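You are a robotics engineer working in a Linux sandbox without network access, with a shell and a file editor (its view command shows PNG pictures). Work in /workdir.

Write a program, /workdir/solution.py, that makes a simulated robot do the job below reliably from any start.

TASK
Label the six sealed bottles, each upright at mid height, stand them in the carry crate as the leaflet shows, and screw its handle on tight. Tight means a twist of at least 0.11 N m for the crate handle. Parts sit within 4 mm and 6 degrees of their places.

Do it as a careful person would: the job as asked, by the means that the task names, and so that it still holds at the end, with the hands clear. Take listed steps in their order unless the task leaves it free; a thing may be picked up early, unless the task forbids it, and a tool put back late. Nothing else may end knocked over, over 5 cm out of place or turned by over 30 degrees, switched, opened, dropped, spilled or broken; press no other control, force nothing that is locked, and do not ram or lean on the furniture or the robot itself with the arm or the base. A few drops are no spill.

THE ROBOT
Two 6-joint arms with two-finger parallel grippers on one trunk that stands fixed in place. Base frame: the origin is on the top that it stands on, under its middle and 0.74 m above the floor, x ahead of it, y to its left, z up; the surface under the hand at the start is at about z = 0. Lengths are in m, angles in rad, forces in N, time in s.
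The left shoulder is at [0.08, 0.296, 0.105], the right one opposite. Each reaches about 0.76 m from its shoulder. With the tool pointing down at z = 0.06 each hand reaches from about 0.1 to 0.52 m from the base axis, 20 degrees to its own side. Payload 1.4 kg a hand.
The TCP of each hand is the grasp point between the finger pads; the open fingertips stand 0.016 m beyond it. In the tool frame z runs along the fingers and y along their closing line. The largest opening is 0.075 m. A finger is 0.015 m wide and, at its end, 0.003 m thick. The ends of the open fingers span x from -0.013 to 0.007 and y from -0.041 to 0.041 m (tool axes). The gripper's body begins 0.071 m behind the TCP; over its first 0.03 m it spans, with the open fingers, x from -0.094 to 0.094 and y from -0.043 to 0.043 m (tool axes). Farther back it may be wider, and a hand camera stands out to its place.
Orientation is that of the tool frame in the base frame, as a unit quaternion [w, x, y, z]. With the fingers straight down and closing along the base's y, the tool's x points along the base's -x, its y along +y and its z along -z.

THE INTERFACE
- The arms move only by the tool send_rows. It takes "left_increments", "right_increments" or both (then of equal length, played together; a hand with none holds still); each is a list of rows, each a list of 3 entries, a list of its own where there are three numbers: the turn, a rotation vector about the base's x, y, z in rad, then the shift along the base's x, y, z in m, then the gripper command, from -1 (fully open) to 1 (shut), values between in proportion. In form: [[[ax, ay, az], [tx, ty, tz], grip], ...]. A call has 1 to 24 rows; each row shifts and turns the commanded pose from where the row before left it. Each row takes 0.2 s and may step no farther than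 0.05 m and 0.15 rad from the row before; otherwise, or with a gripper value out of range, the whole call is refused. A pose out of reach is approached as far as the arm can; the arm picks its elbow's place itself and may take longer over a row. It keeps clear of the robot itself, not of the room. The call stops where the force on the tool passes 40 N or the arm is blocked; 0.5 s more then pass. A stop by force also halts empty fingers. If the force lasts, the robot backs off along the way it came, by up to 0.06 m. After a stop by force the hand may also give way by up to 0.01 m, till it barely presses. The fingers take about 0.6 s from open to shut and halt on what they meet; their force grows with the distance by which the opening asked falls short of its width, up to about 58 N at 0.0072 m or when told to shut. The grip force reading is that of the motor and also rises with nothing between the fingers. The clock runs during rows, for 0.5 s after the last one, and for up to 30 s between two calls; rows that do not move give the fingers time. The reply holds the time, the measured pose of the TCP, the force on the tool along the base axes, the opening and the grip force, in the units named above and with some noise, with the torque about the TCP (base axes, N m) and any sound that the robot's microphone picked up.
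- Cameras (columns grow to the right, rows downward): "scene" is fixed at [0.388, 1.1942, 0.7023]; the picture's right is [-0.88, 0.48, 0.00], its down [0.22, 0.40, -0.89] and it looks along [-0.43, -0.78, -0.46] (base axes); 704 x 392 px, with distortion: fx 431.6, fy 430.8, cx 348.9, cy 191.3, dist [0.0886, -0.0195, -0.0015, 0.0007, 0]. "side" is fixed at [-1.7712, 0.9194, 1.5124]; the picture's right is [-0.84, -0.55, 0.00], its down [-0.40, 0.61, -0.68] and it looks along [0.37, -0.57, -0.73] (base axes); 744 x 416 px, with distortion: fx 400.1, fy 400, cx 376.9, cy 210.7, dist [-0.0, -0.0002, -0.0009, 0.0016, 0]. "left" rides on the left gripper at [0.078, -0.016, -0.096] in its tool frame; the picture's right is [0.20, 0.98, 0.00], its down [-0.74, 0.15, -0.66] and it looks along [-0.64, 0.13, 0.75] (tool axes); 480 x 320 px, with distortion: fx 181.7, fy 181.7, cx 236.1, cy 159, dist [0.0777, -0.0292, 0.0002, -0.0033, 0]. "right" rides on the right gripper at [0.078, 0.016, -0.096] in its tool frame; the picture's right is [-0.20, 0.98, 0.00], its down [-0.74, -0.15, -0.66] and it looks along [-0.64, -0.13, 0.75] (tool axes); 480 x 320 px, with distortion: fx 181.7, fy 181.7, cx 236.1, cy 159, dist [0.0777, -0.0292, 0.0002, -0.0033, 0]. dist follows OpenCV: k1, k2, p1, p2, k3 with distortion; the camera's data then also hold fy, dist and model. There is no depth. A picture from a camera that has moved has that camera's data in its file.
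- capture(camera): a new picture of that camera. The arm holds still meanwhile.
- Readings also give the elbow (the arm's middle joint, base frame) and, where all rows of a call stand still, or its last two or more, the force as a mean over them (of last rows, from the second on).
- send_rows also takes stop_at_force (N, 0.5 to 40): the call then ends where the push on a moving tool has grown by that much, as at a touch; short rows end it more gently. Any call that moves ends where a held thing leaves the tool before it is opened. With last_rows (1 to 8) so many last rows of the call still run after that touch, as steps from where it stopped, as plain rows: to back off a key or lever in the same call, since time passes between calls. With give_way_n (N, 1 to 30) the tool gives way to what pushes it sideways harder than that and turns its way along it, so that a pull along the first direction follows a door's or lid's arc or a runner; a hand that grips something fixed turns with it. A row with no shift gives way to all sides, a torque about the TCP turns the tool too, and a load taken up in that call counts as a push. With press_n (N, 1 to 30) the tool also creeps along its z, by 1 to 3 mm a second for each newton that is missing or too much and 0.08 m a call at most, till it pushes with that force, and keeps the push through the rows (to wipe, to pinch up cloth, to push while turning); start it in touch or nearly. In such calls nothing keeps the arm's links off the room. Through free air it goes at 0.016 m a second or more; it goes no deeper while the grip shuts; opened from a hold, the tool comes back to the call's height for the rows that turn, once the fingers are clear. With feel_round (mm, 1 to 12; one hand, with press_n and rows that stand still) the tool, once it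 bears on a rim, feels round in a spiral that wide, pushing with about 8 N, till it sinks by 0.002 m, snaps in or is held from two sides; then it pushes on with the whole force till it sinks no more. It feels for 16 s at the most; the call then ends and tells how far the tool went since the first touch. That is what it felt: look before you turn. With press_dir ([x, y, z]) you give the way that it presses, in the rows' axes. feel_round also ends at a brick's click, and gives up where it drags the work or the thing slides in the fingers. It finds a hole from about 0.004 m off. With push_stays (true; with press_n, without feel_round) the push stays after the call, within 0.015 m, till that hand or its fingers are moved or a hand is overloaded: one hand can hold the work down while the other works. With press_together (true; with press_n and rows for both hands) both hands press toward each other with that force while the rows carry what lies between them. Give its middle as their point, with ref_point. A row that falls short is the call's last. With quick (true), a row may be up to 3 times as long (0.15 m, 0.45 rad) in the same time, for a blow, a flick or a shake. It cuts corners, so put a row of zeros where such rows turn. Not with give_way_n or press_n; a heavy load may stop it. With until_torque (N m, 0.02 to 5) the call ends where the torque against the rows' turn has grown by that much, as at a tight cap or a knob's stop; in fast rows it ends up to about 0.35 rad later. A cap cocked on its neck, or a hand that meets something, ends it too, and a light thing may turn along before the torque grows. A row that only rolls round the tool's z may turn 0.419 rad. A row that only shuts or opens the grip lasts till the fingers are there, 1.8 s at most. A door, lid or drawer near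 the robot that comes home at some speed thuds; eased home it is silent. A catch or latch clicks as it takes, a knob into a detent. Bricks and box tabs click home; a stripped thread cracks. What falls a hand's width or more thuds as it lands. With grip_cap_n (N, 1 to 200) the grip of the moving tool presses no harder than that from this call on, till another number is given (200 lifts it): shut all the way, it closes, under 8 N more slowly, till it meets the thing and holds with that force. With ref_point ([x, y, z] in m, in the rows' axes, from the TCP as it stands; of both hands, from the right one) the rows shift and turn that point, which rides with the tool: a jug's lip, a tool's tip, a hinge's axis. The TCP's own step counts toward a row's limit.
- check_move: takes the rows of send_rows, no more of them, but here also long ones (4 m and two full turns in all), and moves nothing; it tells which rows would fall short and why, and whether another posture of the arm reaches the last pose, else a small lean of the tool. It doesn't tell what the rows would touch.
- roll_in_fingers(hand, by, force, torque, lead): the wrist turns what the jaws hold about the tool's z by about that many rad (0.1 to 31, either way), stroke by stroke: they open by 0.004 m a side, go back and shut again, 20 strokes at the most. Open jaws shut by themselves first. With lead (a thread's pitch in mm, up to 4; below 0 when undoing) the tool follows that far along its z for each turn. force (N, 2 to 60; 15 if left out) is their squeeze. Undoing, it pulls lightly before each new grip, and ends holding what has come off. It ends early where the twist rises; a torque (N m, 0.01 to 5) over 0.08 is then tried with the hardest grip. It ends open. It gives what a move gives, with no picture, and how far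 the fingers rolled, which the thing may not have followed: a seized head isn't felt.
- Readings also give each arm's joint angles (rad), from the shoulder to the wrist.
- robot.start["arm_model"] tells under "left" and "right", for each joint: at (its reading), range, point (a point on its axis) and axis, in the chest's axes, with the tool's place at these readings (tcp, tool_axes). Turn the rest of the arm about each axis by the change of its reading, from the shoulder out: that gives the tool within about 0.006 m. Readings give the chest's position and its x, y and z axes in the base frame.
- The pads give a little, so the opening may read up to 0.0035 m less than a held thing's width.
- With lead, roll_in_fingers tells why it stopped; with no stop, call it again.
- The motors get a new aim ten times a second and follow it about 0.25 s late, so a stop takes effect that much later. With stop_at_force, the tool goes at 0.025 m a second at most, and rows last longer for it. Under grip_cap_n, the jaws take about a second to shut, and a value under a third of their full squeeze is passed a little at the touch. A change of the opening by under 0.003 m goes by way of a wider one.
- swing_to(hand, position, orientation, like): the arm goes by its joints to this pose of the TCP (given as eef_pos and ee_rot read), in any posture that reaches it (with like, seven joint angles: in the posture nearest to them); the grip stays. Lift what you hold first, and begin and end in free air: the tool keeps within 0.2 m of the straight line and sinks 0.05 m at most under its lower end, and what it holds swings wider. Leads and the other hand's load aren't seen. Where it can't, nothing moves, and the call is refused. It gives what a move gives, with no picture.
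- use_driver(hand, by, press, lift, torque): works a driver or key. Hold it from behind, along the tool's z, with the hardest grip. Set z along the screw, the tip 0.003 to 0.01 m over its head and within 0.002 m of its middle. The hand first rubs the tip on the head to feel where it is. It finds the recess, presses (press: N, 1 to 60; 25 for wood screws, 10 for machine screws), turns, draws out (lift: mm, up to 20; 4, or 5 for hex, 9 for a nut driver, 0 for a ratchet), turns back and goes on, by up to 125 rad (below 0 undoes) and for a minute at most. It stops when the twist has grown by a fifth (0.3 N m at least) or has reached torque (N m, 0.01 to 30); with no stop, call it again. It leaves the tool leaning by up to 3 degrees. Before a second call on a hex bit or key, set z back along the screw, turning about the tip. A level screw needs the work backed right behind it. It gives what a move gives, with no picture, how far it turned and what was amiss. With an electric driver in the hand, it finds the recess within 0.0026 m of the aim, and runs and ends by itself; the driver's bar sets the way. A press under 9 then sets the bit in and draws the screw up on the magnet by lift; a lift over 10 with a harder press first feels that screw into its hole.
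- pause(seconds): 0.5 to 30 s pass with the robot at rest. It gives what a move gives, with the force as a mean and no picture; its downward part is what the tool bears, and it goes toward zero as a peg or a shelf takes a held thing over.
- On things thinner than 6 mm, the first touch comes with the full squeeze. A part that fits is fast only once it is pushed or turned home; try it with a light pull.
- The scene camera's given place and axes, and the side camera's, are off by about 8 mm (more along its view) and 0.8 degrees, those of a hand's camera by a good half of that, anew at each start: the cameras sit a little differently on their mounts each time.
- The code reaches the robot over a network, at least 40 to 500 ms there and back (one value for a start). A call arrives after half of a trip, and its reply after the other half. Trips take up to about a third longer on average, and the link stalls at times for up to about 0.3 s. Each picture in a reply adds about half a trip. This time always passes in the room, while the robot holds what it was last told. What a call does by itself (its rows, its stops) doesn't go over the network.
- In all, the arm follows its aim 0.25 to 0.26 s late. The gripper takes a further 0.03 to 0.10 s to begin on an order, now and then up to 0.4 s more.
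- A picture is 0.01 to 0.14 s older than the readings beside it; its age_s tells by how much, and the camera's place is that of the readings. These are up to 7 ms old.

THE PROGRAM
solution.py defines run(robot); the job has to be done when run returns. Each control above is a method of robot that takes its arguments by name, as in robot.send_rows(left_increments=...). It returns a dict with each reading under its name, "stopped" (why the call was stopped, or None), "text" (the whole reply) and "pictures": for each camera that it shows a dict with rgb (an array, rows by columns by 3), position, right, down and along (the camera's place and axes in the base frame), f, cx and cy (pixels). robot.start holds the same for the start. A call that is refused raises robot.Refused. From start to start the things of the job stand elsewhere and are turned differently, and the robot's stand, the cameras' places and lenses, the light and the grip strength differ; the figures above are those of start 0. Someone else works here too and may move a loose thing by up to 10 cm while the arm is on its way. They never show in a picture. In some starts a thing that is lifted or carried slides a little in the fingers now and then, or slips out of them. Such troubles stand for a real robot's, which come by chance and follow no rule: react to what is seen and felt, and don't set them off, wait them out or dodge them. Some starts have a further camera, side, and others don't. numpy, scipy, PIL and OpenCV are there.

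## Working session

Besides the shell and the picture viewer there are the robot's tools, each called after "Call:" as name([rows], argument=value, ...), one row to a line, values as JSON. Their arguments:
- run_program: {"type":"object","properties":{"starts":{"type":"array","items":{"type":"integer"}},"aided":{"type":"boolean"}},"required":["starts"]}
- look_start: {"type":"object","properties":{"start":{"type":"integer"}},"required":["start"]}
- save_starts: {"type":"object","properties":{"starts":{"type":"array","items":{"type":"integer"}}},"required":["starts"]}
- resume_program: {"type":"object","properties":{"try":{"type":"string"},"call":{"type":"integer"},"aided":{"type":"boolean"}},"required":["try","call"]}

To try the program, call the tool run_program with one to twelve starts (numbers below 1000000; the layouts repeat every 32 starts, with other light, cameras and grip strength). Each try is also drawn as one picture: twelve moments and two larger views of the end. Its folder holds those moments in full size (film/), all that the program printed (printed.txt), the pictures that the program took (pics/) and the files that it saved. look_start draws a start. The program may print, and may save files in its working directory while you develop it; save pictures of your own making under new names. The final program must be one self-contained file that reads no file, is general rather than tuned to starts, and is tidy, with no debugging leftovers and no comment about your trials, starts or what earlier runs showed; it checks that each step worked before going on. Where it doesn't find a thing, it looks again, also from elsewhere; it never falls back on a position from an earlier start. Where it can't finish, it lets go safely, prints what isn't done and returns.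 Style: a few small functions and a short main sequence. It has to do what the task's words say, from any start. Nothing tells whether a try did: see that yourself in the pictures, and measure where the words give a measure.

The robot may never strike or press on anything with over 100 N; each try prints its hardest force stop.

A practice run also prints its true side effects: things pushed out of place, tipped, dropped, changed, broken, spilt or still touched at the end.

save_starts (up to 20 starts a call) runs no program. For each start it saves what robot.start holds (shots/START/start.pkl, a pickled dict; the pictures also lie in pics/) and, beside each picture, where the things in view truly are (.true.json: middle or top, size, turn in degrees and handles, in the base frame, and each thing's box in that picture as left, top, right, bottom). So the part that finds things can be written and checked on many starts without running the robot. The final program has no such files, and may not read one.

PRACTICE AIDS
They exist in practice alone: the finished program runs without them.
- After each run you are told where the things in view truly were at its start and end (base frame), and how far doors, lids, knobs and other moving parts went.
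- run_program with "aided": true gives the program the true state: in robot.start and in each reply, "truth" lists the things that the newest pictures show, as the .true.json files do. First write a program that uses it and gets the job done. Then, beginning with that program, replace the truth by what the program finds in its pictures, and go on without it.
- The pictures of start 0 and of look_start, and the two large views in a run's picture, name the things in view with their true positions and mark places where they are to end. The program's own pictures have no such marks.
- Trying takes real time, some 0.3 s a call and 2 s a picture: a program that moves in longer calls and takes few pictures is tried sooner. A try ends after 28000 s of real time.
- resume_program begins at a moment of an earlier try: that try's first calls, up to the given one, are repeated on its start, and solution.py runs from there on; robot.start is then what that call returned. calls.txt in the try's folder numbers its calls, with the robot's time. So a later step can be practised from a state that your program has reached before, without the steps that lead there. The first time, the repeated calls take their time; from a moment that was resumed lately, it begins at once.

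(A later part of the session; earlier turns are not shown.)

```bash
cd /workdir; mkdir -p dev tmp; cat > dev/common.py <<'E'
import pickle, json, glob, os, numpy as np, cv2
from PIL import Image
def load(s):
    return pickle.load(open(f'/workdir/shots/{s}/start.pkl','rb'))
def truth(s):
    out={}
    th=[]
    for f in glob.glob(f'/workdir/shots/{s}/pics/*.true.json'):
        for t in json.load(open(f))['things']:
            k=(t['name'],tuple(t['centre']))
            if k not in out: out[k]=t
    return list(out.values())
def starts():
    return sorted(int(x) for x in os.listdir('/workdir/shots'))
def sheet(ims,cols,path):
    h=max(i.shape[0] for i in ims); w=max(i.shape[1] for i in ims)
    rows=(len(ims)+cols-1)//cols
    S=np.zeros((rows*h,cols*w,3),np.uint8)
    for k,i in enumerate(ims):
        S[k//cols*h:k//cols*h+i.shape[0],k%cols*w:k%cols*w+i.shape[1]]=i
    Image.fromarray(S).save(path)
def txt(im,s,p=(4,16),c=(255,255,0)):
    im=np.ascontiguousarray(im)
    cv2.putText(im,str(s),p,0,0.5,(0,0,0),3);cv2.putText(im,str(s),p,0,0.5,c,1)
    return im
E
cd dev; python3 -c "
from common import *
ss=starts()
for s in ss:
    st=load(s); T=truth(s)
    p=st['pictures']
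    print(s,'scene',p['scene']['position'].round(2),round(p['scene']['f']),p['scene']['rgb'].shape[:2],'side',p['side']['position'].round(2) if 'side' in p else None, 'L',st['left_eef_pos'],'R',st['right_eef_pos'], p['left']['rgb'].shape, p['left']['f'])
    for n in ['carry crate','crate handle','sealed bottle','sticky label']:
        print('   ',n,[(t['centre'][:2],t['yaw']) if n!='sealed bottle' else t['centre'][:2] for t in T if t['name']==n])
    print('    other', set(t['name'] for t in T)-{'carry crate','crate handle','sealed bottle','sticky label'})
for k in range(0,len(ss),8):
    sheet([txt(load(s)['pictures']['scene']['rgb'].copy(),s) for s in ss[k:k+8]],2,f'../tmp/sc{k//8}.png')
"
```

```text
0 scene [0.39 1.19 0.7 ] 432 (392, 704) side [-1.77  0.92  1.51] L [0.3888, 0.2207, 0.1278] R [0.3984, -0.295, 0.1209] (320, 480, 3) 181.7
    carry crate [([0.377, 0.058], -92.0)]
    crate handle [([0.394, -0.15], -59.0)]
    sealed bottle [[0.188, 0.19], [0.275, 0.202], [0.456, 0.264], [0.009, 0.148], [0.284, 0.363], [0.46, 0.366]]
    sticky label [([0.18, -0.088], -173.0), ([0.186, -0.143], -173.0), ([0.193, -0.198], -173.0), ([0.245, -0.081], -173.0), ([0.252, -0.135], -173.0)]
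    other {'funnel lid', 'filling funnel'}
1 scene [ 0.35 -0.76  1.46] 377 (392, 704) side [-1.11 -1.32  1.46] L [0.163, 0.5407, 0.1282] R [0.3971, -0.2952, 0.1247] (320, 480, 3) 181.7
    carry crate [([0.426, 0.191], 86.0)]
    crate handle [([0.458, -0.025], -86.0)]
    sealed bottle [[0.185, 0.393], [0.326, 0.34], [0.442, 0.396], [0.079, 0.436], [0.297, 0.499], [0.562, 0.477]]
    sticky label [([0.287, 0.051], 166.0), ([0.274, -0.003], 166.0), ([0.26, -0.056], 166.0), ([0.351, 0.034], 166.0), ([0.337, -0.019], 166.0), ([0.324, -0.072], 166.0)]
    other {'filling funnel'}
2 scene [-0.28  1.66  1.23] 346 (392, 704) side [-0.87  2.06  1.43] L [0.398, 0.2945, 0.1261] R [0.3963, -0.2956, 0.126] (320, 480, 3) 181.7
    carry crate [([0.424, 0.429], -88.0)]
    crate handle [([0.436, 0.175], -123.0)]
    sealed bottle [[0.231, 0.654], [0.28, 0.528], [0.38, 0.591], [0.214, 0.74], [0.33, 0.683], [0.454, 0.705]]
    sticky label [([0.25, 0.194], -167.0), ([0.261, 0.14], -167.0), ([0.273, 0.086], -167.0), ([0.314, 0.208], -167.0), ([0.326, 0.154], -167.0), ([0.338, 0.101], -167.0)]
    other {'stand base', 'drip tray'}
3 scene [0.15 1.84 1.41] 492 (392, 704) side [-0.54  2.08  1.41] L [0.3975, 0.295, 0.1154] R [0.3984, -0.2948, 0.1209] (320, 480, 3) 181.7
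    carry crate [([0.41, 0.389], -153.0)]
    crate handle [([0.453, 0.175], -115.0)]
    sealed bottle [[0.141, 0.457], [0.337, 0.554], [0.482, 0.573], [0.249, 0.634], [0.371, 0.675], [0.545, 0.675]]
    sticky label [([0.191, 0.222], -162.0), ([0.207, 0.169], -162.0), ([0.224, 0.117], -162.0), ([0.254, 0.242], -162.0), ([0.27, 0.189], -162.0), ([0.287, 0.137], -162.0)]
    other {'stand base', 'drip tray'}
4 scene [-1.93  1.7   1.42] 446 (392, 704) side [-0.05  1.52  1.27] L [0.398, 0.2953, 0.1157] R [0.3982, -0.2948, 0.1206] (320, 480, 3) 181.7
    carry crate [([0.398, 0.387], -113.0)]
    crate handle [([0.451, 0.201], -80.0)]
    sealed bottle [[0.255, 0.53], [0.378, 0.564], [0.514, 0.609], [0.14, 0.531], [0.273, 0.706], [0.458, 0.694]]
    sticky label [([0.225, 0.174], -158.0), ([0.245, 0.123], -158.0), ([0.266, 0.072], -158.0), ([0.286, 0.199], -158.0), ([0.306, 0.148], -158.0), ([0.327, 0.097], -158.0)]
    other {'stand base', 'drip tray'}
5 scene [-1.7  -0.84  1.57] 275 (392, 704) side [-1.48  1.51  1.2 ] L [0.387, 0.2206, 0.1338] R [0.3977, -0.2947, 0.1217] (320, 480, 3) 181.7
    carry crate [([0.392, 0.184], -97.0)]
    crate handle [([0.426, -0.033], -64.0)]
    sealed bottle [[0.171, 0.399], [0.315, 0.332], [0.438, 0.339], [0.297, 0.565], [0.276, 0.415], [0.434, 0.436]]
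    sticky label [([0.239, 0.034], 175.0), ([0.234, -0.021], 175.0), ([0.228, -0.075], 175.0), ([0.305, 0.028], 175.0), ([0.299, -0.027], 175.0), ([0.294, -0.082], 175.0)]
    other {'filling funnel'}
6 scene [0.51 1.27 0.77] 442 (392, 704) side [-1.04 -1.28  1.49] L [0.189, 0.5324, 0.1499] R [0.3986, -0.2955, 0.1209] (320, 480, 3) 181.7
    carry crate [([0.397, 0.155], 111.0)]
    crate handle [([0.441, 0.007], -90.0)]
    sealed bottle [[0.203, 0.345], [0.327, 0.356], [0.413, 0.369], [0.156, 0.539], [0.42, 0.446], [0.532, 0.51]]
    sticky label [([0.288, -0.006], 171.0), ([0.28, -0.06], 171.0), ([0.272, -0.115], 171.0), ([0.354, -0.016], 171.0), ([0.345, -0.07], 171.0), ([0.337, -0.125], 171.0)]
    other {'filling funnel'}
7 scene [-0.62 -1.11  1.57] 360 (392, 704) side [-2.16 -1.14  0.51] L [0.3945, 0.2953, 0.1194] R [0.3941, -0.2951, 0.1246] (320, 480, 3) 181.7
    carry crate [([0.422, 0.313], -169.0)]
    crate handle [([0.479, 0.175], -66.0)]
    sealed bottle [[0.142, 0.404], [0.35, 0.453], [0.441, 0.45], [0.087, 0.488], [0.265, 0.528], [0.505, 0.61]]
    sticky label [([0.295, 0.163], 144.0), ([0.263, 0.118], 144.0), ([0.231, 0.074], 144.0), ([0.349, 0.124], 144.0), ([0.316, 0.079], 144.0), ([0.284, 0.035], 144.0)]
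    other {'filling funnel'}
8 scene [-1.24 -1.41  1.19] 335 (392, 704) side [-1.79 -1.14  1.19] L [0.1587, 0.5391, 0.1275] R [0.3948, -0.2989, 0.1293] (320, 480, 3) 181.7
    carry crate [([0.41, 0.215], -84.0)]
    crate handle [([0.447, 0.014], -98.0)]
    sealed bottle [[0.182, 0.406], [0.269, 0.375], [0.437, 0.408], [0.048, 0.538], [0.339, 0.449], [0.503, 0.543]]
    sticky label [([0.291, 0.046], 158.0), ([0.271, -0.005], 158.0), ([0.251, -0.056], 158.0), ([0.353, 0.022], 158.0), ([0.332, -0.029], 158.0), ([0.312, -0.08], 158.0)]
    other {'filling funnel'}
9 scene [-1.95 -1.37  0.53] 342 (392, 704) side [-1.75  1.65  0.64] L [0.2064, 0.6175, 0.1044] R [0.3979, -0.2947, 0.1207] (320, 480, 3) 181.7
    carry crate [([0.425, 0.171], -86.0)]
    crate handle [([0.459, 0.0], -103.0)]
    sealed bottle [[0.173, 0.32], [0.309, 0.338], [0.434, 0.342], [0.255, 0.528], [0.358, 0.51], [0.494, 0.505]]
    sticky label [([0.344, -0.093], 172.0)]
    other {'funnel rack', 'funnel lid', 'spacer', 'filling funnel'}
10 scene [-0.4   1.79  1.11] 339 (392, 704) side [-1.11  2.48  1.48] L [0.3989, 0.2942, 0.1157] R [0.3987, -0.294, 0.1207] (320, 480, 3) 181.7
    carry crate [([0.417, 0.342], -18.0)]
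    crate handle [([0.471, 0.167], -106.0)]
    sealed bottle [[0.256, 0.543], [0.334, 0.525], [0.465, 0.535], [0.105, 0.516], [0.277, 0.651], [0.491, 0.704]]
    sticky label [([0.273, 0.194], 170.0), ([0.263, 0.14], 170.0), ([0.338, 0.182], 170.0), ([0.328, 0.128], 170.0), ([0.318, 0.074], 170.0)]
    other {'stand base', 'funnel rail', 'drip tray'}
11 scene [-1.78  1.17  1.49] 371 (392, 704) side [-0.96 -1.19  1.49] L [0.3987, 0.2948, 0.125] R [0.3988, -0.2951, 0.1276] (320, 480, 3) 181.7
    carry crate [([0.361, 0.284], -70.0)]
    crate handle [([0.345, 0.058], -82.0)]
    sealed bottle [[0.136, 0.438], [0.278, 0.452], [0.389, 0.529], [0.149, 0.58], [0.302, 0.572], [0.441, 0.62]]
    sticky label [([0.166, 0.105], -174.0), ([0.171, 0.05], -174.0), ([0.176, -0.005], -174.0), ([0.231, 0.111], -174.0), ([0.237, 0.056], -174.0), ([0.242, 0.002], -174.0)]
    other {'filling funnel'}
12 scene [-0.97 -1.24  1.52] 357 (392, 704) side [ 0.51 -0.68  1.24] L [0.1618, 0.5417, 0.1325] R [0.3977, -0.2956, 0.1263] (320, 480, 3) 181.7
    carry crate [([0.425, 0.203], -78.0)]
    crate handle [([0.443, 0.054], -86.0)]
    sealed bottle [[0.158, 0.315], [0.402, 0.35], [0.491, 0.351], [0.249, 0.36], [0.304, 0.493], [0.408, 0.463]]
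    sticky label [([0.261, 0.055], 167.0), ([0.248, 0.002], 167.0), ([0.236, -0.052], 167.0), ([0.325, 0.04], 167.0), ([0.313, -0.013], 167.0), ([0.3, -0.067], 167.0)]
    other {'filling funnel'}
13 scene [-1.03 -1.66  1.56] 416 (392, 704) side [-1.56 -1.23  1.35] L [0.1971, 0.621, 0.1189] R [0.399, -0.2959, 0.1224] (320, 480, 3) 181.7
    carry crate [([0.364, 0.097], 91.0)]
    crate handle [([0.321, -0.074], -100.0)]
    sealed bottle [[0.159, 0.336], [0.237, 0.374], [0.336, 0.321], [0.182, 0.471], [0.277, 0.478], [0.366, 0.431]]
    sticky label [([0.152, -0.015], 169.0), ([0.142, -0.069], 169.0), ([0.131, -0.123], 169.0), ([0.217, -0.027], 169.0), ([0.207, -0.081], 169.0), ([0.196, -0.135], 169.0)]
    other {'funnel lid', 'filling funnel'}
14 scene [0.24 1.28 1.28] 346 (392, 704) side [-0.82  2.02  1.49] L [0.3976, 0.2949, 0.1254] R [0.3951, -0.2955, 0.1277] (320, 480, 3) 181.7
    carry crate [([0.425, 0.356], -85.0)]
    crate handle [([0.379, 0.17], -64.0)]
    sealed bottle [[0.158, 0.563], [0.28, 0.528], [0.44, 0.591], [0.245, 0.635], [0.286, 0.718], [0.47, 0.701]]
    sticky label [([0.225, 0.231], 174.0), ([0.219, 0.176], 174.0), ([0.212, 0.122], 174.0), ([0.29, 0.224], 174.0), ([0.284, 0.169], 174.0), ([0.278, 0.114], 174.0)]
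    other {'stand base', 'drip tray'}
15 scene [-1.35 -1.26  1.35] 341 (392, 704) side [ 0.22 -0.83  1.35] L [0.0865, 0.6398, 0.1148] R [0.3981, -0.2956, 0.1203] (320, 480, 3) 181.7
    carry crate [([0.359, 0.206], -162.0)]
    crate handle [([0.42, 0.062], -88.0)]
    sealed bottle [[0.182, 0.423], [0.307, 0.37], [0.383, 0.444], [0.189, 0.595], [0.277, 0.485], [0.396, 0.581]]
    sticky label [([0.119, 0.114], 166.0), ([0.106, 0.061], 166.0), ([0.092, 0.008], 166.0), ([0.183, 0.099], 166.0), ([0.17, 0.045], 166.0), ([0.157, -0.008], 166.0)]
    other {'filling funnel'}
17 scene [-1.65  1.46  1.11] 352 (392, 704) side [-2.   -1.47  1.28] L [0.3971, 0.2949, 0.1153] R [0.3984, -0.2949, 0.1206] (320, 480, 3) 181.7
    carry crate [([0.406, 0.183], 71.0)]
    crate handle [([0.454, -0.038], -107.0)]
    sealed bottle [[0.242, 0.361], [0.369, 0.361], [0.447, 0.437], [0.137, 0.504], [0.266, 0.501], [0.401, 0.525]]
    sticky label [([0.265, -0.013], 173.0), ([0.258, -0.067], 173.0), ([0.251, -0.122], 173.0), ([0.33, -0.021], 173.0), ([0.323, -0.076], 173.0), ([0.316, -0.13], 173.0)]
    other {'filling funnel'}
18 scene [0.34 1.92 0.87] 499 (392, 704) side [-1.22 -1.95  0.78] L [0.0861, 0.6476, 0.1162] R [0.397, -0.2945, 0.1227] (320, 480, 3) 181.7
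    carry crate [([0.405, 0.319], -177.0)]
    crate handle [([0.4, 0.133], -76.0)]
    sealed bottle [[0.247, 0.473], [0.347, 0.465], [0.45, 0.497], [0.212, 0.561], [0.312, 0.602], [0.529, 0.549]]
    sticky label [([0.214, 0.153], 156.0), ([0.191, 0.102], 156.0), ([0.169, 0.052], 156.0), ([0.274, 0.126], 156.0), ([0.252, 0.076], 156.0), ([0.23, 0.025], 156.0)]
    other {'filling funnel'}
19 scene [-1.27 -1.15  1.6 ] 366 (392, 704) side [-0.42  1.35  1.37] L [0.3878, 0.2204, 0.1263] R [0.3987, -0.2958, 0.1215] (320, 480, 3) 181.7
    carry crate [([0.378, 0.127], -98.0)]
    crate handle [([0.4, -0.022], -101.0)]
    sealed bottle [[0.254, 0.268], [0.316, 0.271], [0.407, 0.318], [0.169, 0.443], [0.281, 0.371], [0.385, 0.413]]
    sticky label [([0.14, -0.029], -163.0), ([0.156, -0.082], -163.0), ([0.172, -0.134], -163.0), ([0.203, -0.01], -163.0), ([0.219, -0.062], -163.0), ([0.235, -0.115], -163.0)]
    other {'funnel lid', 'filling funnel'}
20 scene [-1.73 -0.76  1.49] 291 (392, 704) side [-0.32  1.84  0.95] L [0.3986, 0.2948, 0.1166] R [0.3976, -0.2944, 0.122] (320, 480, 3) 181.7
    carry crate [([0.417, 0.342], 161.0)]
    crate handle [([0.46, 0.169], -101.0)]
    sealed bottle [[0.156, 0.413], [0.37, 0.534], [0.483, 0.611], [0.139, 0.597], [0.266, 0.609], [0.326, 0.704]]
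    sticky label [([0.296, 0.199], 179.0), ([0.295, 0.144], 179.0), ([0.294, 0.089], 179.0), ([0.362, 0.197], 179.0), ([0.361, 0.142], 179.0), ([0.36, 0.087], 179.0)]
    other {'stand base', 'drip tray'}
21 scene [-1.16 -1.65  1.49] 423 (392, 704) side [-1.67 -1.17  1.26] L [0.1881, 0.6295, 0.1224] R [0.3983, -0.2992, 0.1224] (320, 480, 3) 181.7
    carry crate [([0.405, 0.233], -74.0)]
    crate handle [([0.429, 0.016], -71.0)]
    sealed bottle [[0.196, 0.43], [0.305, 0.402], [0.424, 0.415], [0.208, 0.529], [0.341, 0.52], [0.514, 0.536]]
    sticky label [([0.232, 0.068], 180.0), ([0.231, 0.013], 180.0), ([0.231, -0.042], 180.0), ([0.298, 0.068], 180.0), ([0.297, 0.013], 180.0), ([0.297, -0.042], 180.0)]
    other {'filling funnel'}
22 scene [-0.53 -1.06  1.51] 353 (392, 704) side [ 0.23 -0.43  1.58] L [0.1887, 0.6287, 0.1145] R [0.3993, -0.2946, 0.1252] (320, 480, 3) 181.7
    carry crate [([0.419, 0.356], 9.0)]
    crate handle [([0.382, 0.219], -64.0)]
    sealed bottle [[0.229, 0.521], [0.436, 0.488], [0.348, 0.541], [0.129, 0.706], [0.294, 0.676], [0.489, 0.661]]
    sticky label [([0.175, 0.196], -157.0), ([0.196, 0.145], -157.0), ([0.218, 0.095], -157.0), ([0.235, 0.222], -157.0), ([0.257, 0.171], -157.0), ([0.279, 0.121], -157.0)]
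    other {'stand base', 'drip tray'}
23 scene [-1.88  1.19  1.12] 357 (392, 704) side [-1.1  -1.7   1.11] L [0.381, 0.4054, 0.1158] R [0.3965, -0.2951, 0.1218] (320, 480, 3) 181.7
    carry crate [([0.345, -0.018], 179.0)]
    crate handle [([0.398, -0.169], -98.0)]
    sealed bottle [[0.089, 0.111], [0.183, 0.194], [0.368, 0.169], [0.27, 0.2], [0.281, 0.354], [0.409, 0.251]]
    sticky label [([0.242, -0.249], -175.0), ([0.303, -0.188], -175.0), ([0.308, -0.243], -175.0)]
    other {'label rack', 'funnel lid', 'handle stand', 'filling funnel'}
24 scene [-1.    1.63  1.45] 349 (392, 704) side [0.55 0.39 1.52] L [0.3927, 0.2945, 0.1257] R [0.3961, -0.2949, 0.1288] (320, 480, 3) 181.7
    carry crate [([0.404, 0.379], 2.0)]
    crate handle [([0.437, 0.16], -119.0)]
    sealed bottle [[0.135, 0.516], [0.24, 0.531], [0.39, 0.598], [0.043, 0.613], [0.183, 0.647], [0.551, 0.68]]
    sticky label [([0.247, 0.194], 171.0), ([0.238, 0.14], 171.0), ([0.229, 0.086], 171.0), ([0.312, 0.184], 171.0), ([0.303, 0.129], 171.0), ([0.294, 0.075], 171.0)]
    other {'stand base', 'drip tray'}
25 scene [-1.22  1.46  1.54] 357 (392, 704) side [ 0.3  -0.41  1.53] L [0.3977, 0.2944, 0.1156] R [0.3985, -0.2948, 0.1209] (320, 480, 3) 181.7
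    carry crate [([0.394, 0.361], 77.0)]
    crate handle [([0.451, 0.163], -71.0)]
    sealed bottle [[0.158, 0.471], [0.314, 0.564], [0.427, 0.562], [0.237, 0.68], [0.333, 0.663], [0.417, 0.671]]
    sticky label [([0.258, 0.183], -177.0), ([0.26, 0.128], -177.0), ([0.262, 0.073], -177.0), ([0.324, 0.186], -177.0), ([0.326, 0.131], -177.0), ([0.328, 0.076], -177.0)]
    other {'stand base', 'drip tray'}
26 scene [-1.8   1.22  1.41] 369 (392, 704) side [ 0.46 -0.4   1.41] L [0.3992, 0.2944, 0.1157] R [0.3984, -0.2954, 0.1207] (320, 480, 3) 181.7
    carry crate [([0.388, 0.369], -100.0)]
    crate handle [([0.438, 0.169], -74.0)]
    sealed bottle [[0.163, 0.424], [0.269, 0.522], [0.361, 0.533], [0.235, 0.628], [0.32, 0.646], [0.407, 0.608]]
    sticky label [([0.25, 0.195], -166.0), ([0.264, 0.142], -166.0), ([0.277, 0.089], -166.0), ([0.315, 0.211], -166.0), ([0.328, 0.158], -166.0), ([0.341, 0.105], -166.0)]
    other {'stand base', 'drip tray'}
27 scene [-1.15 -1.26  1.41] 353 (392, 704) side [-0.4   1.99  1.26] L [0.3069, 0.2953, 0.1289] R [0.3935, -0.2947, 0.132] (320, 480, 3) 181.7
    carry crate [([0.431, 0.225], -77.0)]
    crate handle [([0.46, 0.06], -62.0)]
    sealed bottle [[0.156, 0.325], [0.316, 0.379], [0.479, 0.425], [0.085, 0.52], [0.262, 0.5], [0.352, 0.568]]
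    sticky label [([0.236, 0.05], 170.0), ([0.227, -0.004], 170.0), ([0.217, -0.058], 170.0), ([0.301, 0.038], 170.0), ([0.291, -0.016], 170.0), ([0.282, -0.07], 170.0)]
    other {'filling funnel'}
28 scene [0.4  1.96 1.57] 527 (392, 704) side [-1.71 -1.2   1.17] L [0.1945, 0.6257, 0.1167] R [0.3895, -0.2195, 0.1218] (320, 480, 3) 181.7
    carry crate [([0.415, 0.222], -65.0)]
    crate handle [([0.466, 0.034], -104.0)]
    sealed bottle [[0.207, 0.386], [0.295, 0.391], [0.385, 0.387], [0.18, 0.522], [0.462, 0.399], [0.451, 0.512]]
    sticky label [([0.248, 0.05], 177.0), ([0.245, -0.005], 177.0), ([0.242, -0.06], 177.0), ([0.314, 0.046], 177.0), ([0.311, -0.009], 177.0), ([0.308, -0.063], 177.0)]
    other {'filling funnel'}
29 scene [-0.7  -1.14  1.57] 360 (392, 704) side [-1.31 -1.56  1.58] L [0.1921, 0.628, 0.1107] R [0.3994, -0.2947, 0.1206] (320, 480, 3) 181.7
    carry crate [([0.396, 0.209], -85.0)]
    crate handle [([0.378, 0.012], -76.0)]
    sealed bottle [[0.173, 0.322], [0.314, 0.364], [0.424, 0.405], [0.186, 0.426], [0.279, 0.491], [0.437, 0.483]]
    sticky label [([0.162, 0.073], 180.0), ([0.162, 0.018], 180.0), ([0.162, -0.037], 180.0), ([0.228, 0.073], 180.0), ([0.228, 0.018], 180.0), ([0.228, -0.037], 180.0)]
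    other {'filling funnel'}
30 scene [-1.55 -1.07  1.49] 363 (392, 704) side [-1.97 -1.83  1.57] L [0.1882, 0.6294, 0.1242] R [0.3939, -0.2952, 0.1246] (320, 480, 3) 181.7
    carry crate [([0.323, 0.256], -91.0)]
    crate handle [([0.48, 0.052], -112.0)]
    sealed bottle [[0.189, 0.381], [0.298, 0.401], [0.39, 0.429], [0.128, 0.531], [0.32, 0.517], [0.211, 0.525]]
    sticky label [([0.211, 0.045], -175.0), ([0.216, -0.01], -175.0), ([0.22, -0.064], -175.0), ([0.276, 0.051], -175.0), ([0.281, -0.004], -175.0), ([0.286, -0.058], -175.0)]
    other {'filling funnel'}
31 scene [-0.68  1.41  1.46] 353 (392, 704) side [-0.65 -1.27  1.46] L [0.4, 0.295, 0.1277] R [0.3969, -0.2947, 0.1294] (320, 480, 3) 181.7
    carry crate [([0.312, 0.175], 0.0)]
    crate handle [([0.329, -0.03], -91.0)]
    sealed bottle [[0.111, 0.415], [0.23, 0.352], [0.336, 0.487], [0.065, 0.491], [0.279, 0.513], [0.408, 0.454]]
    sticky label [([0.124, 0.006], -153.0), ([0.149, -0.042], -153.0), ([0.175, -0.091], -153.0), ([0.183, 0.037], -153.0), ([0.208, -0.012], -153.0), ([0.233, -0.061], -153.0)]
    other {'funnel lid', 'filling funnel'}
48 scene [-1.53 -1.56  0.89] 334 (392, 704) side [-1.58  1.99  1.01] L [0.3989, 0.2944, 0.1294] R [0.3967, -0.2946, 0.1243] (320, 480, 3) 181.7
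    carry crate [([0.424, 0.184], -88.0)]
    crate handle [([0.421, 0.019], -102.0)]
    sealed bottle [[0.241, 0.332], [0.353, 0.365], [0.475, 0.426], [0.117, 0.412], [0.244, 0.459], [0.531, 0.511]]
    sticky label [([0.237, -0.1], -157.0)]
    other {'funnel rack', 'funnel lid', 'filling funnel'}
```

View /workdir/tmp/sc0.png

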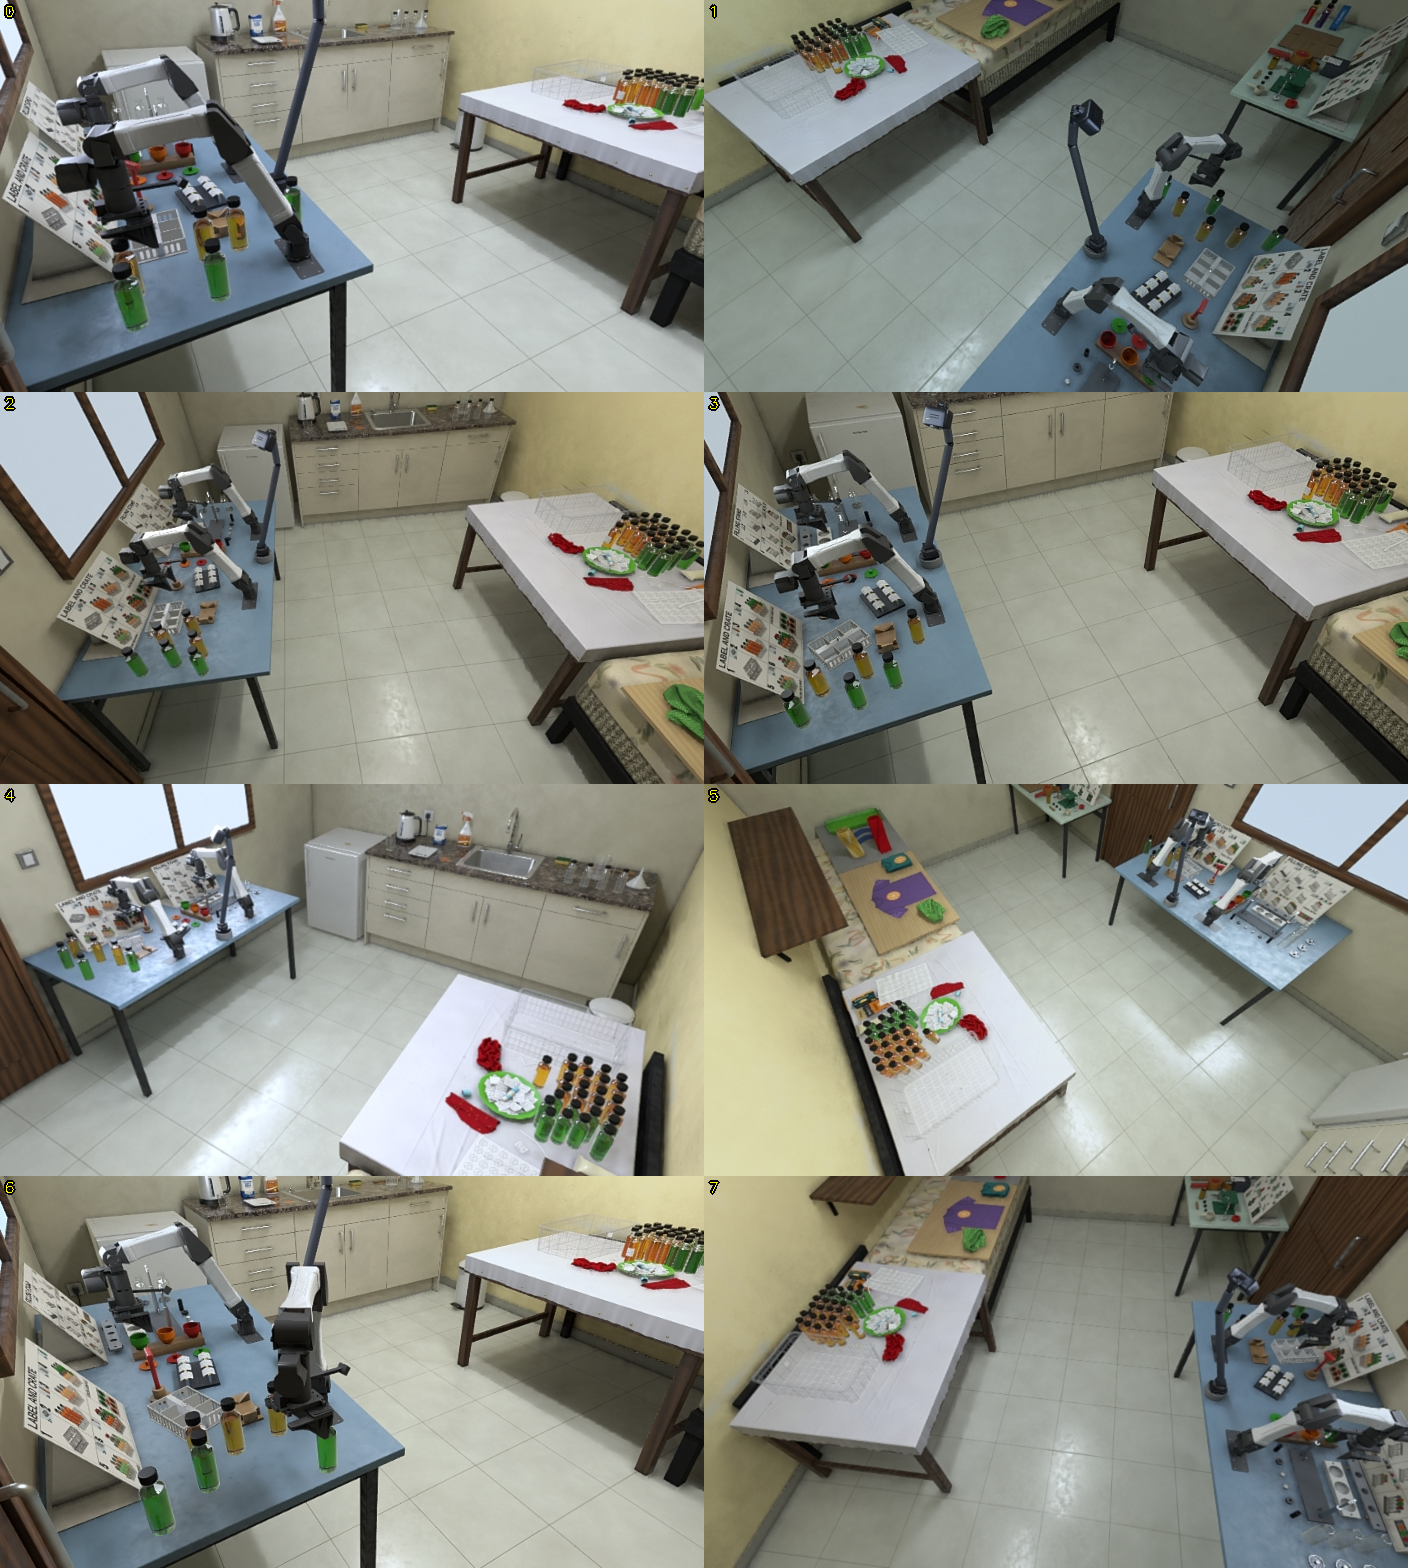

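View /workdir/tmp/sc1.png

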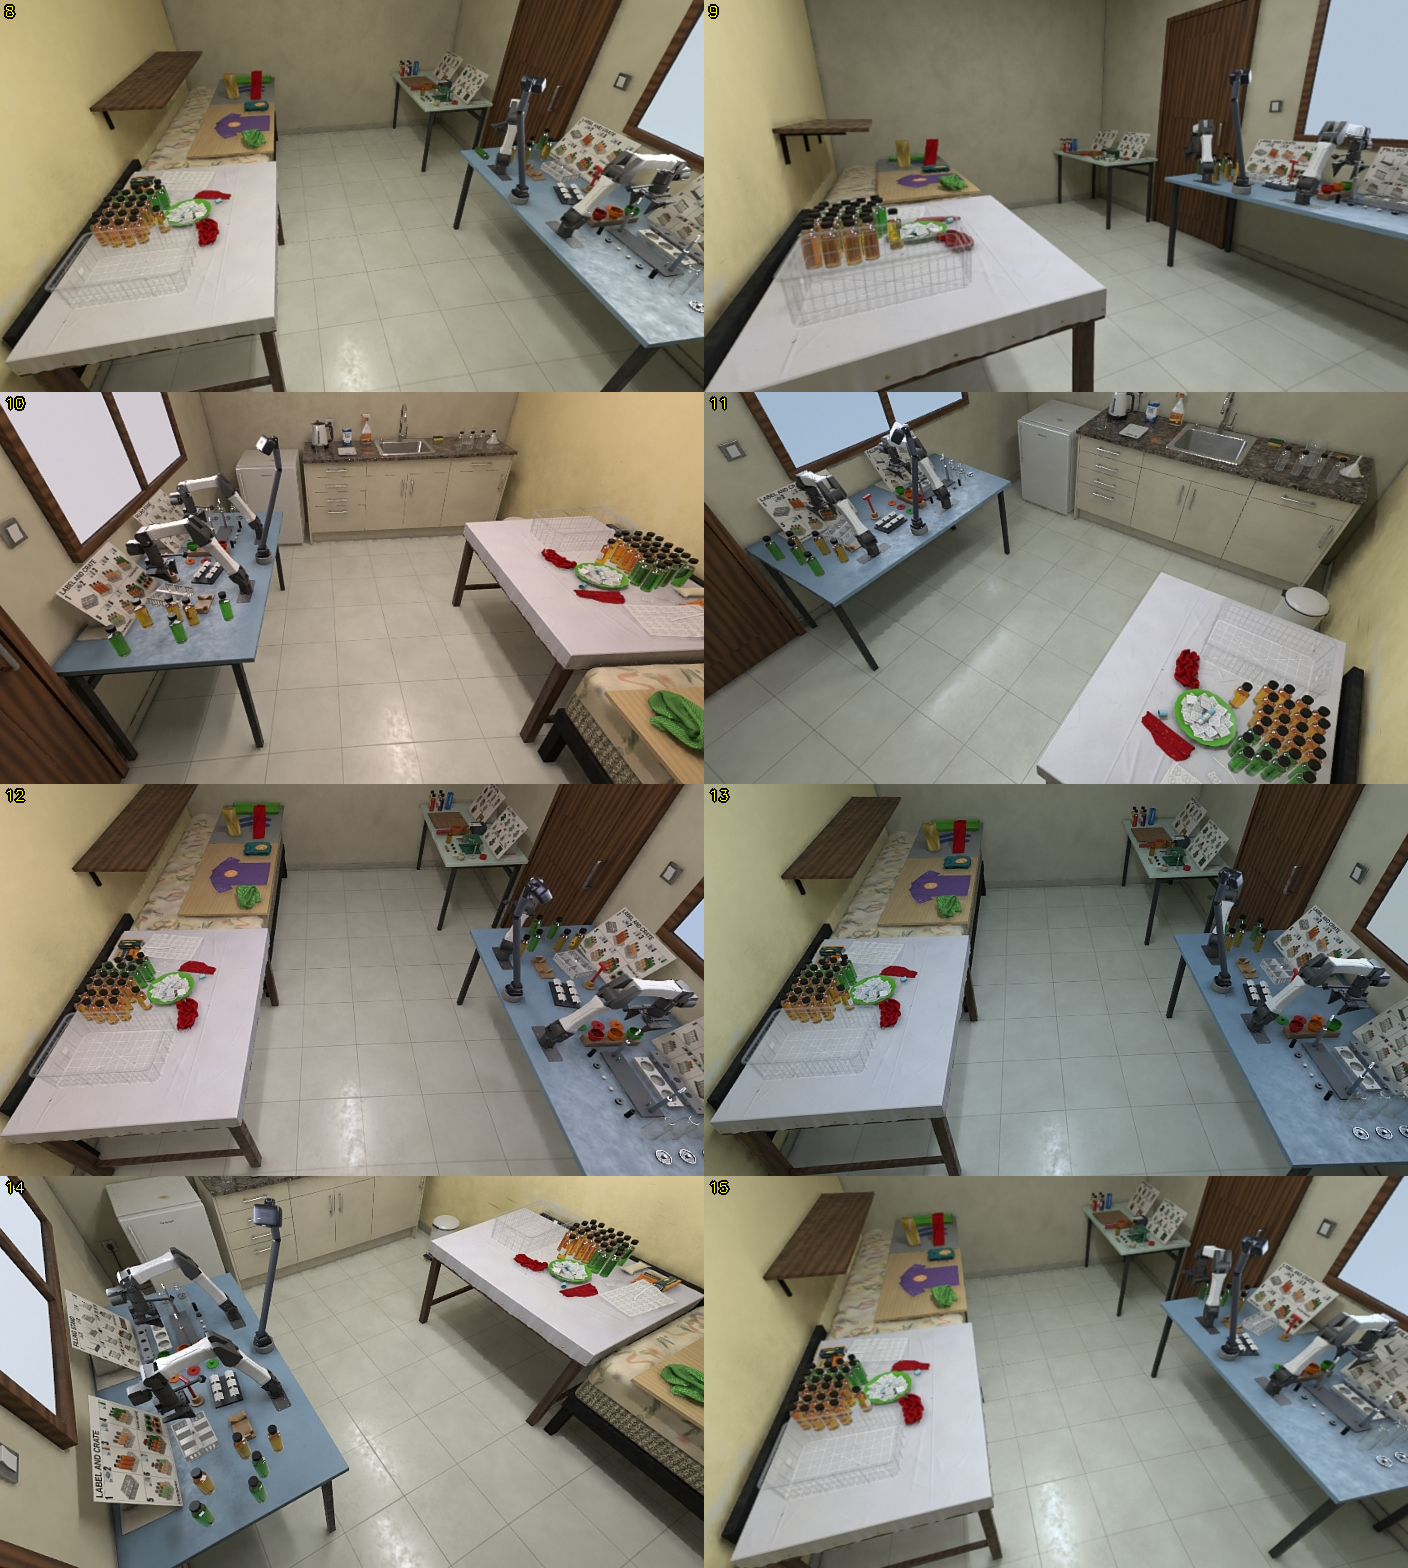

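```bash
cd /workdir; cat > solution.py <<'E'
import numpy as np, os, sys, time
from scipy.spatial.transform import Rotation as Rot
def pose(r,h):
    w,x,y,z=r[h+'_ee_rot']
    return np.array(r[h+'_eef_pos']),Rot.from_quat([x,y,z,w]).as_matrix()
DOWN=np.diag([-1.,1,-1])
def ori(yaw=0,pitch=0,roll=0):
    return Rot.from_euler('z',yaw,degrees=True).as_matrix()@Rot.from_euler('y',-pitch,degrees=True).as_matrix()@DOWN@Rot.from_euler('z',roll,degrees=True).as_matrix()
def run(robot):
    print(os.getcwd(), os.listdir('.'), os.path.exists('/workdir/dev'), [m for m in dir(robot) if not m.startswith('_')])
    st={'r':robot.start}
    def go(h,p,R,g=-1):
        p0,R0=pose(st['r'],h)
        d=np.array(p)-p0; rv=Rot.from_matrix(R@R0.T).as_rotvec()
        n=int(max(np.linalg.norm(d)/0.04,np.linalg.norm(rv)/0.13))+1
        t=time.time()
        r=robot.send_rows(**{h+'_increments':[[(rv/n).tolist(),(d/n).tolist(),g]]*n})
        st['r']=r
        print('->',p,time.time()-t,list(r['pictures']),r['text'])
        return r
    def cap(h):
        t=time.time()
        r=robot.capture(camera=h)
        print('cap',time.time()-t,list(r.keys()),r['text'])
    go('left',[0.36,0.2,0.3],ori());cap('left')
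    go('left',[0.46,0.1,0.3],ori(-10,10));cap('left')
    go('left',[0.48,0.16,0.22],ori(0,10));cap('left')
    go('left',[0.48,0.0,0.22],ori(0,10));cap('left')
    go('left',[0.36,0.05,0.25],ori(0,-25));cap('left')
    go('left',[0.25,0.05,0.25],ori(-30,-25));cap('left')
    go('left',[0.25,-0.1,0.2],ori(-50,-20));cap('left')
    go('left',[0.25,-0.1,0.11],ori(-50,0));cap('left')
E
```

```text
(no output)
```

Call:
run_program(starts=[0], aided=true)

```text
start 0: the program ran to its end; ended at 12 s after 16 calls; force stops 0; side effects: none; picture: runs/004_start0/film.png
truly, at the start (base frame, m): carry crate middle [0.377, 0.058, 0.031], turned -92.0 degrees; sealed bottle middle [0.188, 0.19, 0.079], turned -57.0 degrees; sticky label middle [0.18, -0.088, 0.042], turned -173.0 degrees; sealed bottle middle [0.275, 0.202, 0.079], turned 50.0 degrees; sticky label middle [0.186, -0.143, 0.042], turned -173.0 degrees; sealed bottle middle [0.456, 0.264, 0.079], turned 102.0 degrees; sticky label middle [0.193, -0.198, 0.042], turned -173.0 degrees; sealed bottle middle [0.009, 0.148, 0.079], turned 95.0 degrees; sticky label middle [0.245, -0.081, 0.042], turned -173.0 degrees; sealed bottle middle [0.284, 0.363, 0.079], turned 7.0 degrees; sticky label middle [0.252, -0.135, 0.042], turned -173.0 degrees; sealed bottle middle [0.46, 0.366, 0.079], turned 98.0 degrees; crate handle middle [0.394, -0.15, 0.088], turned -59.0 degrees; funnel lid middle [0.386, -0.363, 0.013], turned -90.0 degrees; funnel lid middle [0.298, -0.363, 0.013], turned -90.0 degrees; filling funnel middle [0.386, -0.453, 0.041], turned -90.0 degrees
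truly, at the end (base frame, m): carry crate middle [0.377, 0.058, 0.031], turned -92.0 degrees; sealed bottle middle [0.188, 0.19, 0.079], turned -57.0 degrees; sticky label middle [0.18, -0.088, 0.042], turned -173.0 degrees; sealed bottle middle [0.275, 0.202, 0.079], turned 50.0 degrees; sticky label middle [0.186, -0.143, 0.042], turned -173.0 degrees; sealed bottle middle [0.456, 0.264, 0.079], turned 102.0 degrees; sticky label middle [0.193, -0.198, 0.042], turned -173.0 degrees; sealed bottle middle [0.009, 0.148, 0.079], turned 95.0 degrees; sticky label middle [0.245, -0.081, 0.042], turned -173.0 degrees; sealed bottle middle [0.284, 0.363, 0.079], turned 7.0 degrees; sticky label middle [0.252, -0.135, 0.042], turned -173.0 degrees; sealed bottle middle [0.46, 0.366, 0.079], turned 98.0 degrees; sticky label middle [0.258, -0.19, 0.042], turned -173.0 degrees; crate handle middle [0.394, -0.15, 0.088], turned -59.0 degrees; funnel lid middle [0.386, -0.363, 0.013], turned -90.0 degrees; bottle cradle middle [0.203, 0.045, 0.018], turned -90.0 degrees
inger_gap: 0.0749
right_gripper_force: 0.0
right_joint angles: [0.009, 0.454, 0.0, 1.286, 1.422, 1.559, 0.012]
right_elbow: [0.1963, -0.2994, 0.3422]
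left joints allow a turn about the tool's z of: [2.443, -1.745]
chest position: [-0.0001, -0.0, 0.1049]
chest axes: [[1.0, 0.0, 0.0], [0.0, 1.0, 0.0], [0.0, 0.0, 1.0]]
cap 1.3908095359802246 ['stopped', 'text', 'taken', 'truth', 'pictures'] taken
-> [0.25, -0.1, 0.2] 0.9061806201934814 [] clock: 8.5
left_eef_pos: [0.3838, 0.1884, 0.1607]
left_ee_rot: [0.015, 0.018, 1.0, -0.008]
left_ft_force: [-1.3, 0.9, -0.4]
left_moment: [-0.06, 0.0, -0.07]
left_finger_gap: 0.0751
left_gripper_force: 0.0
left_joint angles: [0.295, 0.435, 0.0, 1.145, 1.529, 1.564, 0.258]
left_elbow: [0.1861, 0.2611, 0.3431]
left hand out of reach, approached as far as the arm can: row 1 (row 1: joint 4 at its end (1 is at the shoulder); short by 0.026 m and 0.07 rad)
right_eef_pos: [0.3985, -0.2948, 0.1209]
right_ee_rot: [-0.01, 0.002, 1.0, 0.006]
right_ft_force: [0.8, -0.4, 0.8]
right_moment: [-0.02, 0.01, 0.0]
right_finger_gap: 0.0749
right_gripper_force: 0.0
right_joint angles: [0.009, 0.454, 0.0, 1.286, 1.422, 1.559, 0.012]
right_elbow: [0.1963, -0.2994, 0.3422]
left joints allow a turn about the tool's z of: [2.443, -1.745]
chest position: [-0.0001, -0.0, 0.1049]
chest axes: [[1.0, 0.0, 0.0], [0.0, 1.0, 0.0], [0.0, 0.0, 1.0]]
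cap 1.371403455734253 ['stopped', 'text', 'taken', 'truth', 'pictures'] taken
-> [0.25, -0.1, 0.11] 1.6928296089172363 [] clock: 11.1
left_eef_pos: [0.2768, -0.0313, 0.1213]
left_ee_rot: [0.01, 0.336, 0.942, -0.006]
left_ft_force: [-1.8, 0.9, -0.3]
left_moment: [0.0, 0.03, 0.04]
left_finger_gap: 0.0751
left_gripper_force: 0.0
left_joint angles: [0.962, 0.681, 0.0, 0.922, 1.517, 1.573, 0.276]
left_elbow: [0.1648, 0.1474, 0.3093]
left hand out of reach, approached as far as the arm can: row 8 (row 8: joint 4 at its end (1 is at the shoulder); short by 0.037 m and 0.087 rad)
right_eef_pos: [0.3985, -0.2946, 0.1208]
right_ee_rot: [-0.01, 0.002, 1.0, 0.006]
right_ft_force: [-0.6, 0.1, -0.1]
right_moment: [0.0, 0.01, -0.06]
right_finger_gap: 0.0749
right_gripper_force: 0.1
right_joint angles: [0.009, 0.454, 0.0, 1.286, 1.422, 1.559, 0.012]
right_elbow: [0.1963, -0.2994, 0.3422]
left joints allow a turn about the tool's z of: [2.443, -1.745]
chest position: [-0.0001, -0.0, 0.1049]
chest axes: [[1.0, 0.0, 0.0], [0.0, 1.0, 0.0], [0.0, 0.0, 1.0]]
cap 1.9665603637695312 ['stopped', 'text', 'taken', 'truth', 'pictures'] taken
```

```bash
cd /workdir/runs/004_start0; ls -R . | head -60; cat calls.txt | cut -c1-200; head -60 printed.txt; grep -n "reach" printed.txt
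```

```text
.:
calls.txt
film
film.png
pics
printed.txt
solution.py

./film:
00_0s.png
01_0s.png
02_6s.png
03_6s.png
04_6s.png
05_6s.png
06_11s.png
07_11s.png
08_11s.png
09_11s.png
10_12s.png
11_12s.png

./pics:
000_left.json
000_left.png
000_right.json
000_right.png
000_scene.json
000_scene.png
000_side.json
000_side.png
002_left.json
002_left.png
004_left.json
004_left.png
006_left.json
006_left.png
008_left.json
008_left.png
011_left.json
011_left.png
013_left.json
013_left.png
015_left.json
015_left.png
018_left.json
018_left.png
1 0.9 s send_rows
2 1.1 s capture
3 2.1 s send_rows
4 2.4 s capture
5 3.4 s send_rows
6 3.6 s capture
7 4.7 s send_rows
8 4.9 s capture
9 6.0 s send_rows
10 6.2 s capture
11 7.2 s send_rows
12 7.4 s capture
13 8.5 s send_rows
14 8.7 s capture
15 11.1 s send_rows
16 11.4 s capture
/workdir/runs/004_start0 ['.link', 'solution.py', 'printed.txt', 'pics'] True ['Refused', 'start']
-> [0.36, 0.2, 0.3] 0.817227840423584 [] clock: 0.9
left_eef_pos: [0.3841, 0.2182, 0.1541]
left_ee_rot: [-0.001, 0.0, 1.0, -0.004]
left_ft_force: [-2.0, 1.5, -2.1]
left_moment: [-0.01, -0.05, -0.01]
left_finger_gap: 0.0751
left_gripper_force: 0.0
left_joint angles: [0.215, 0.428, 0.0, 1.187, 1.527, 1.564, 0.215]
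left_elbow: [0.1857, 0.2686, 0.3444]
left hand out of reach, approached as far as the arm can: row 1 (row 1: joint 4 at its end (1 is at the shoulder); short by 0.006 m and 0.0 rad)
right_eef_pos: [0.3985, -0.2947, 0.1208]
right_ee_rot: [-0.01, 0.002, 1.0, 0.006]
right_ft_force: [-0.3, 0.3, 0.6]
right_moment: [0.01, 0.0, 0.03]
right_finger_gap: 0.0749
right_gripper_force: 0.0
right_joint angles: [0.009, 0.454, 0.0, 1.286, 1.422, 1.559, 0.012]
right_elbow: [0.1963, -0.2994, 0.3422]
left joints allow a turn about the tool's z of: [2.269, -1.92]
chest position: [-0.0001, -0.0, 0.1049]
chest axes: [[1.0, 0.0, 0.0], [0.0, 1.0, 0.0], [0.0, 0.0, 1.0]]
cap 1.573669672012329 ['stopped', 'text', 'taken', 'truth', 'pictures'] taken
-> [0.46, 0.1, 0.3] 0.7646527290344238 [] clock: 2.1
left_eef_pos: [0.3844, 0.217, 0.1546]
left_ee_rot: [0.0, 0.001, 1.0, -0.004]
left_ft_force: [-0.8, -0.3, -0.8]
left_moment: [-0.01, -0.02, -0.05]
left_finger_gap: 0.0751
left_gripper_force: 0.0
left_joint angles: [0.218, 0.428, 0.0, 1.185, 1.525, 1.562, 0.216]
left_elbow: [0.1861, 0.2695, 0.3446]
left hand out of reach, approached as far as the arm can: row 1 (row 1: joint 4 at its end (1 is at the shoulder); short by 0.032 m and 0.035 rad)
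right_eef_pos: [0.3985, -0.2947, 0.1208]
right_ee_rot: [-0.01, 0.002, 1.0, 0.006]
right_ft_force: [-0.9, -0.2, -0.1]
right_moment: [0.01, 0.0, 0.03]
right_finger_gap: 0.0749
right_gripper_force: 0.0
right_joint angles: [0.009, 0.454, 0.0, 1.286, 1.422, 1.559, 0.012]
right_elbow: [0.1963, -0.2994, 0.3422]
left joints allow a turn about the tool's z of: [2.269, -1.92]
chest position: [-0.0001, -0.0, 0.1049]
chest axes: [[1.0, 0.0, 0.0], [0.0, 1.0, 0.0], [0.0, 0.0, 1.0]]
cap 1.419689416885376 ['stopped', 'text', 'taken', 'truth', 'pictures'] taken
-> [0.48, 0.16, 0.22] 0.8691778182983398 [] clock: 3.4
left_eef_pos: [0.3871, 0.214, 0.1579]
left_ee_rot: [0.009, 0.003, 1.0, -0.006]
left_ft_force: [-2.7, 0.6, -1.9]
left_moment: [0.01, -0.04, 0.0]
left_finger_gap: 0.0751
left_gripper_force: 0.0
left_joint angles: [0.225, 0.428, 0.0, 1.169, 1.525, 1.564, 0.22]
left_elbow: [0.1838, 0.274, 0.347]
left hand out of reach, approached as far as the arm can: row 1 (row 1: joint 4 at its end (1 is at the shoulder); short by 0.028 m and 0.035 rad)
right_eef_pos: [0.3985, -0.2947, 0.1208]
right_ee_rot: [-0.01, 0.002, 1.0, 0.006]
right_ft_force: [0.1, 0.4, 0.0]
right_moment: [-0.02, -0.02, 0.0]
right_finger_gap: 0.0749
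11:left hand out of reach, approached as far as the arm can: row 1 (row 1: joint 4 at its end (1 is at the shoulder); short by 0.006 m and 0.0 rad)
33:left hand out of reach, approached as far as the arm can: row 1 (row 1: joint 4 at its end (1 is at the shoulder); short by 0.032 m and 0.035 rad)
55:left hand out of reach, approached as far as the arm can: row 1 (row 1: joint 4 at its end (1 is at the shoulder); short by 0.028 m and 0.035 rad)
77:left hand out of reach, approached as far as the arm can: row 1 (row 1: joint 4 at its end (1 is at the shoulder); short by 0.024 m and 0.017 rad)
99:left hand out of reach, approached as far as the arm can: row 1 (row 1: joint 4 at its end (1 is at the shoulder); short by 0.036 m and 0.087 rad)
121:left hand out of reach, approached as far as the arm can: row 1 (row 1: joint 4 at its end (1 is at the shoulder); short by 0.035 m and 0.105 rad)
143:left hand out of reach, approached as far as the arm can: row 1 (row 1: joint 4 at its end (1 is at the shoulder); short by 0.026 m and 0.07 rad)
165:left hand out of reach, approached as far as the arm can: row 8 (row 8: joint 4 at its end (1 is at the shoulder); short by 0.037 m and 0.087 rad)
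```

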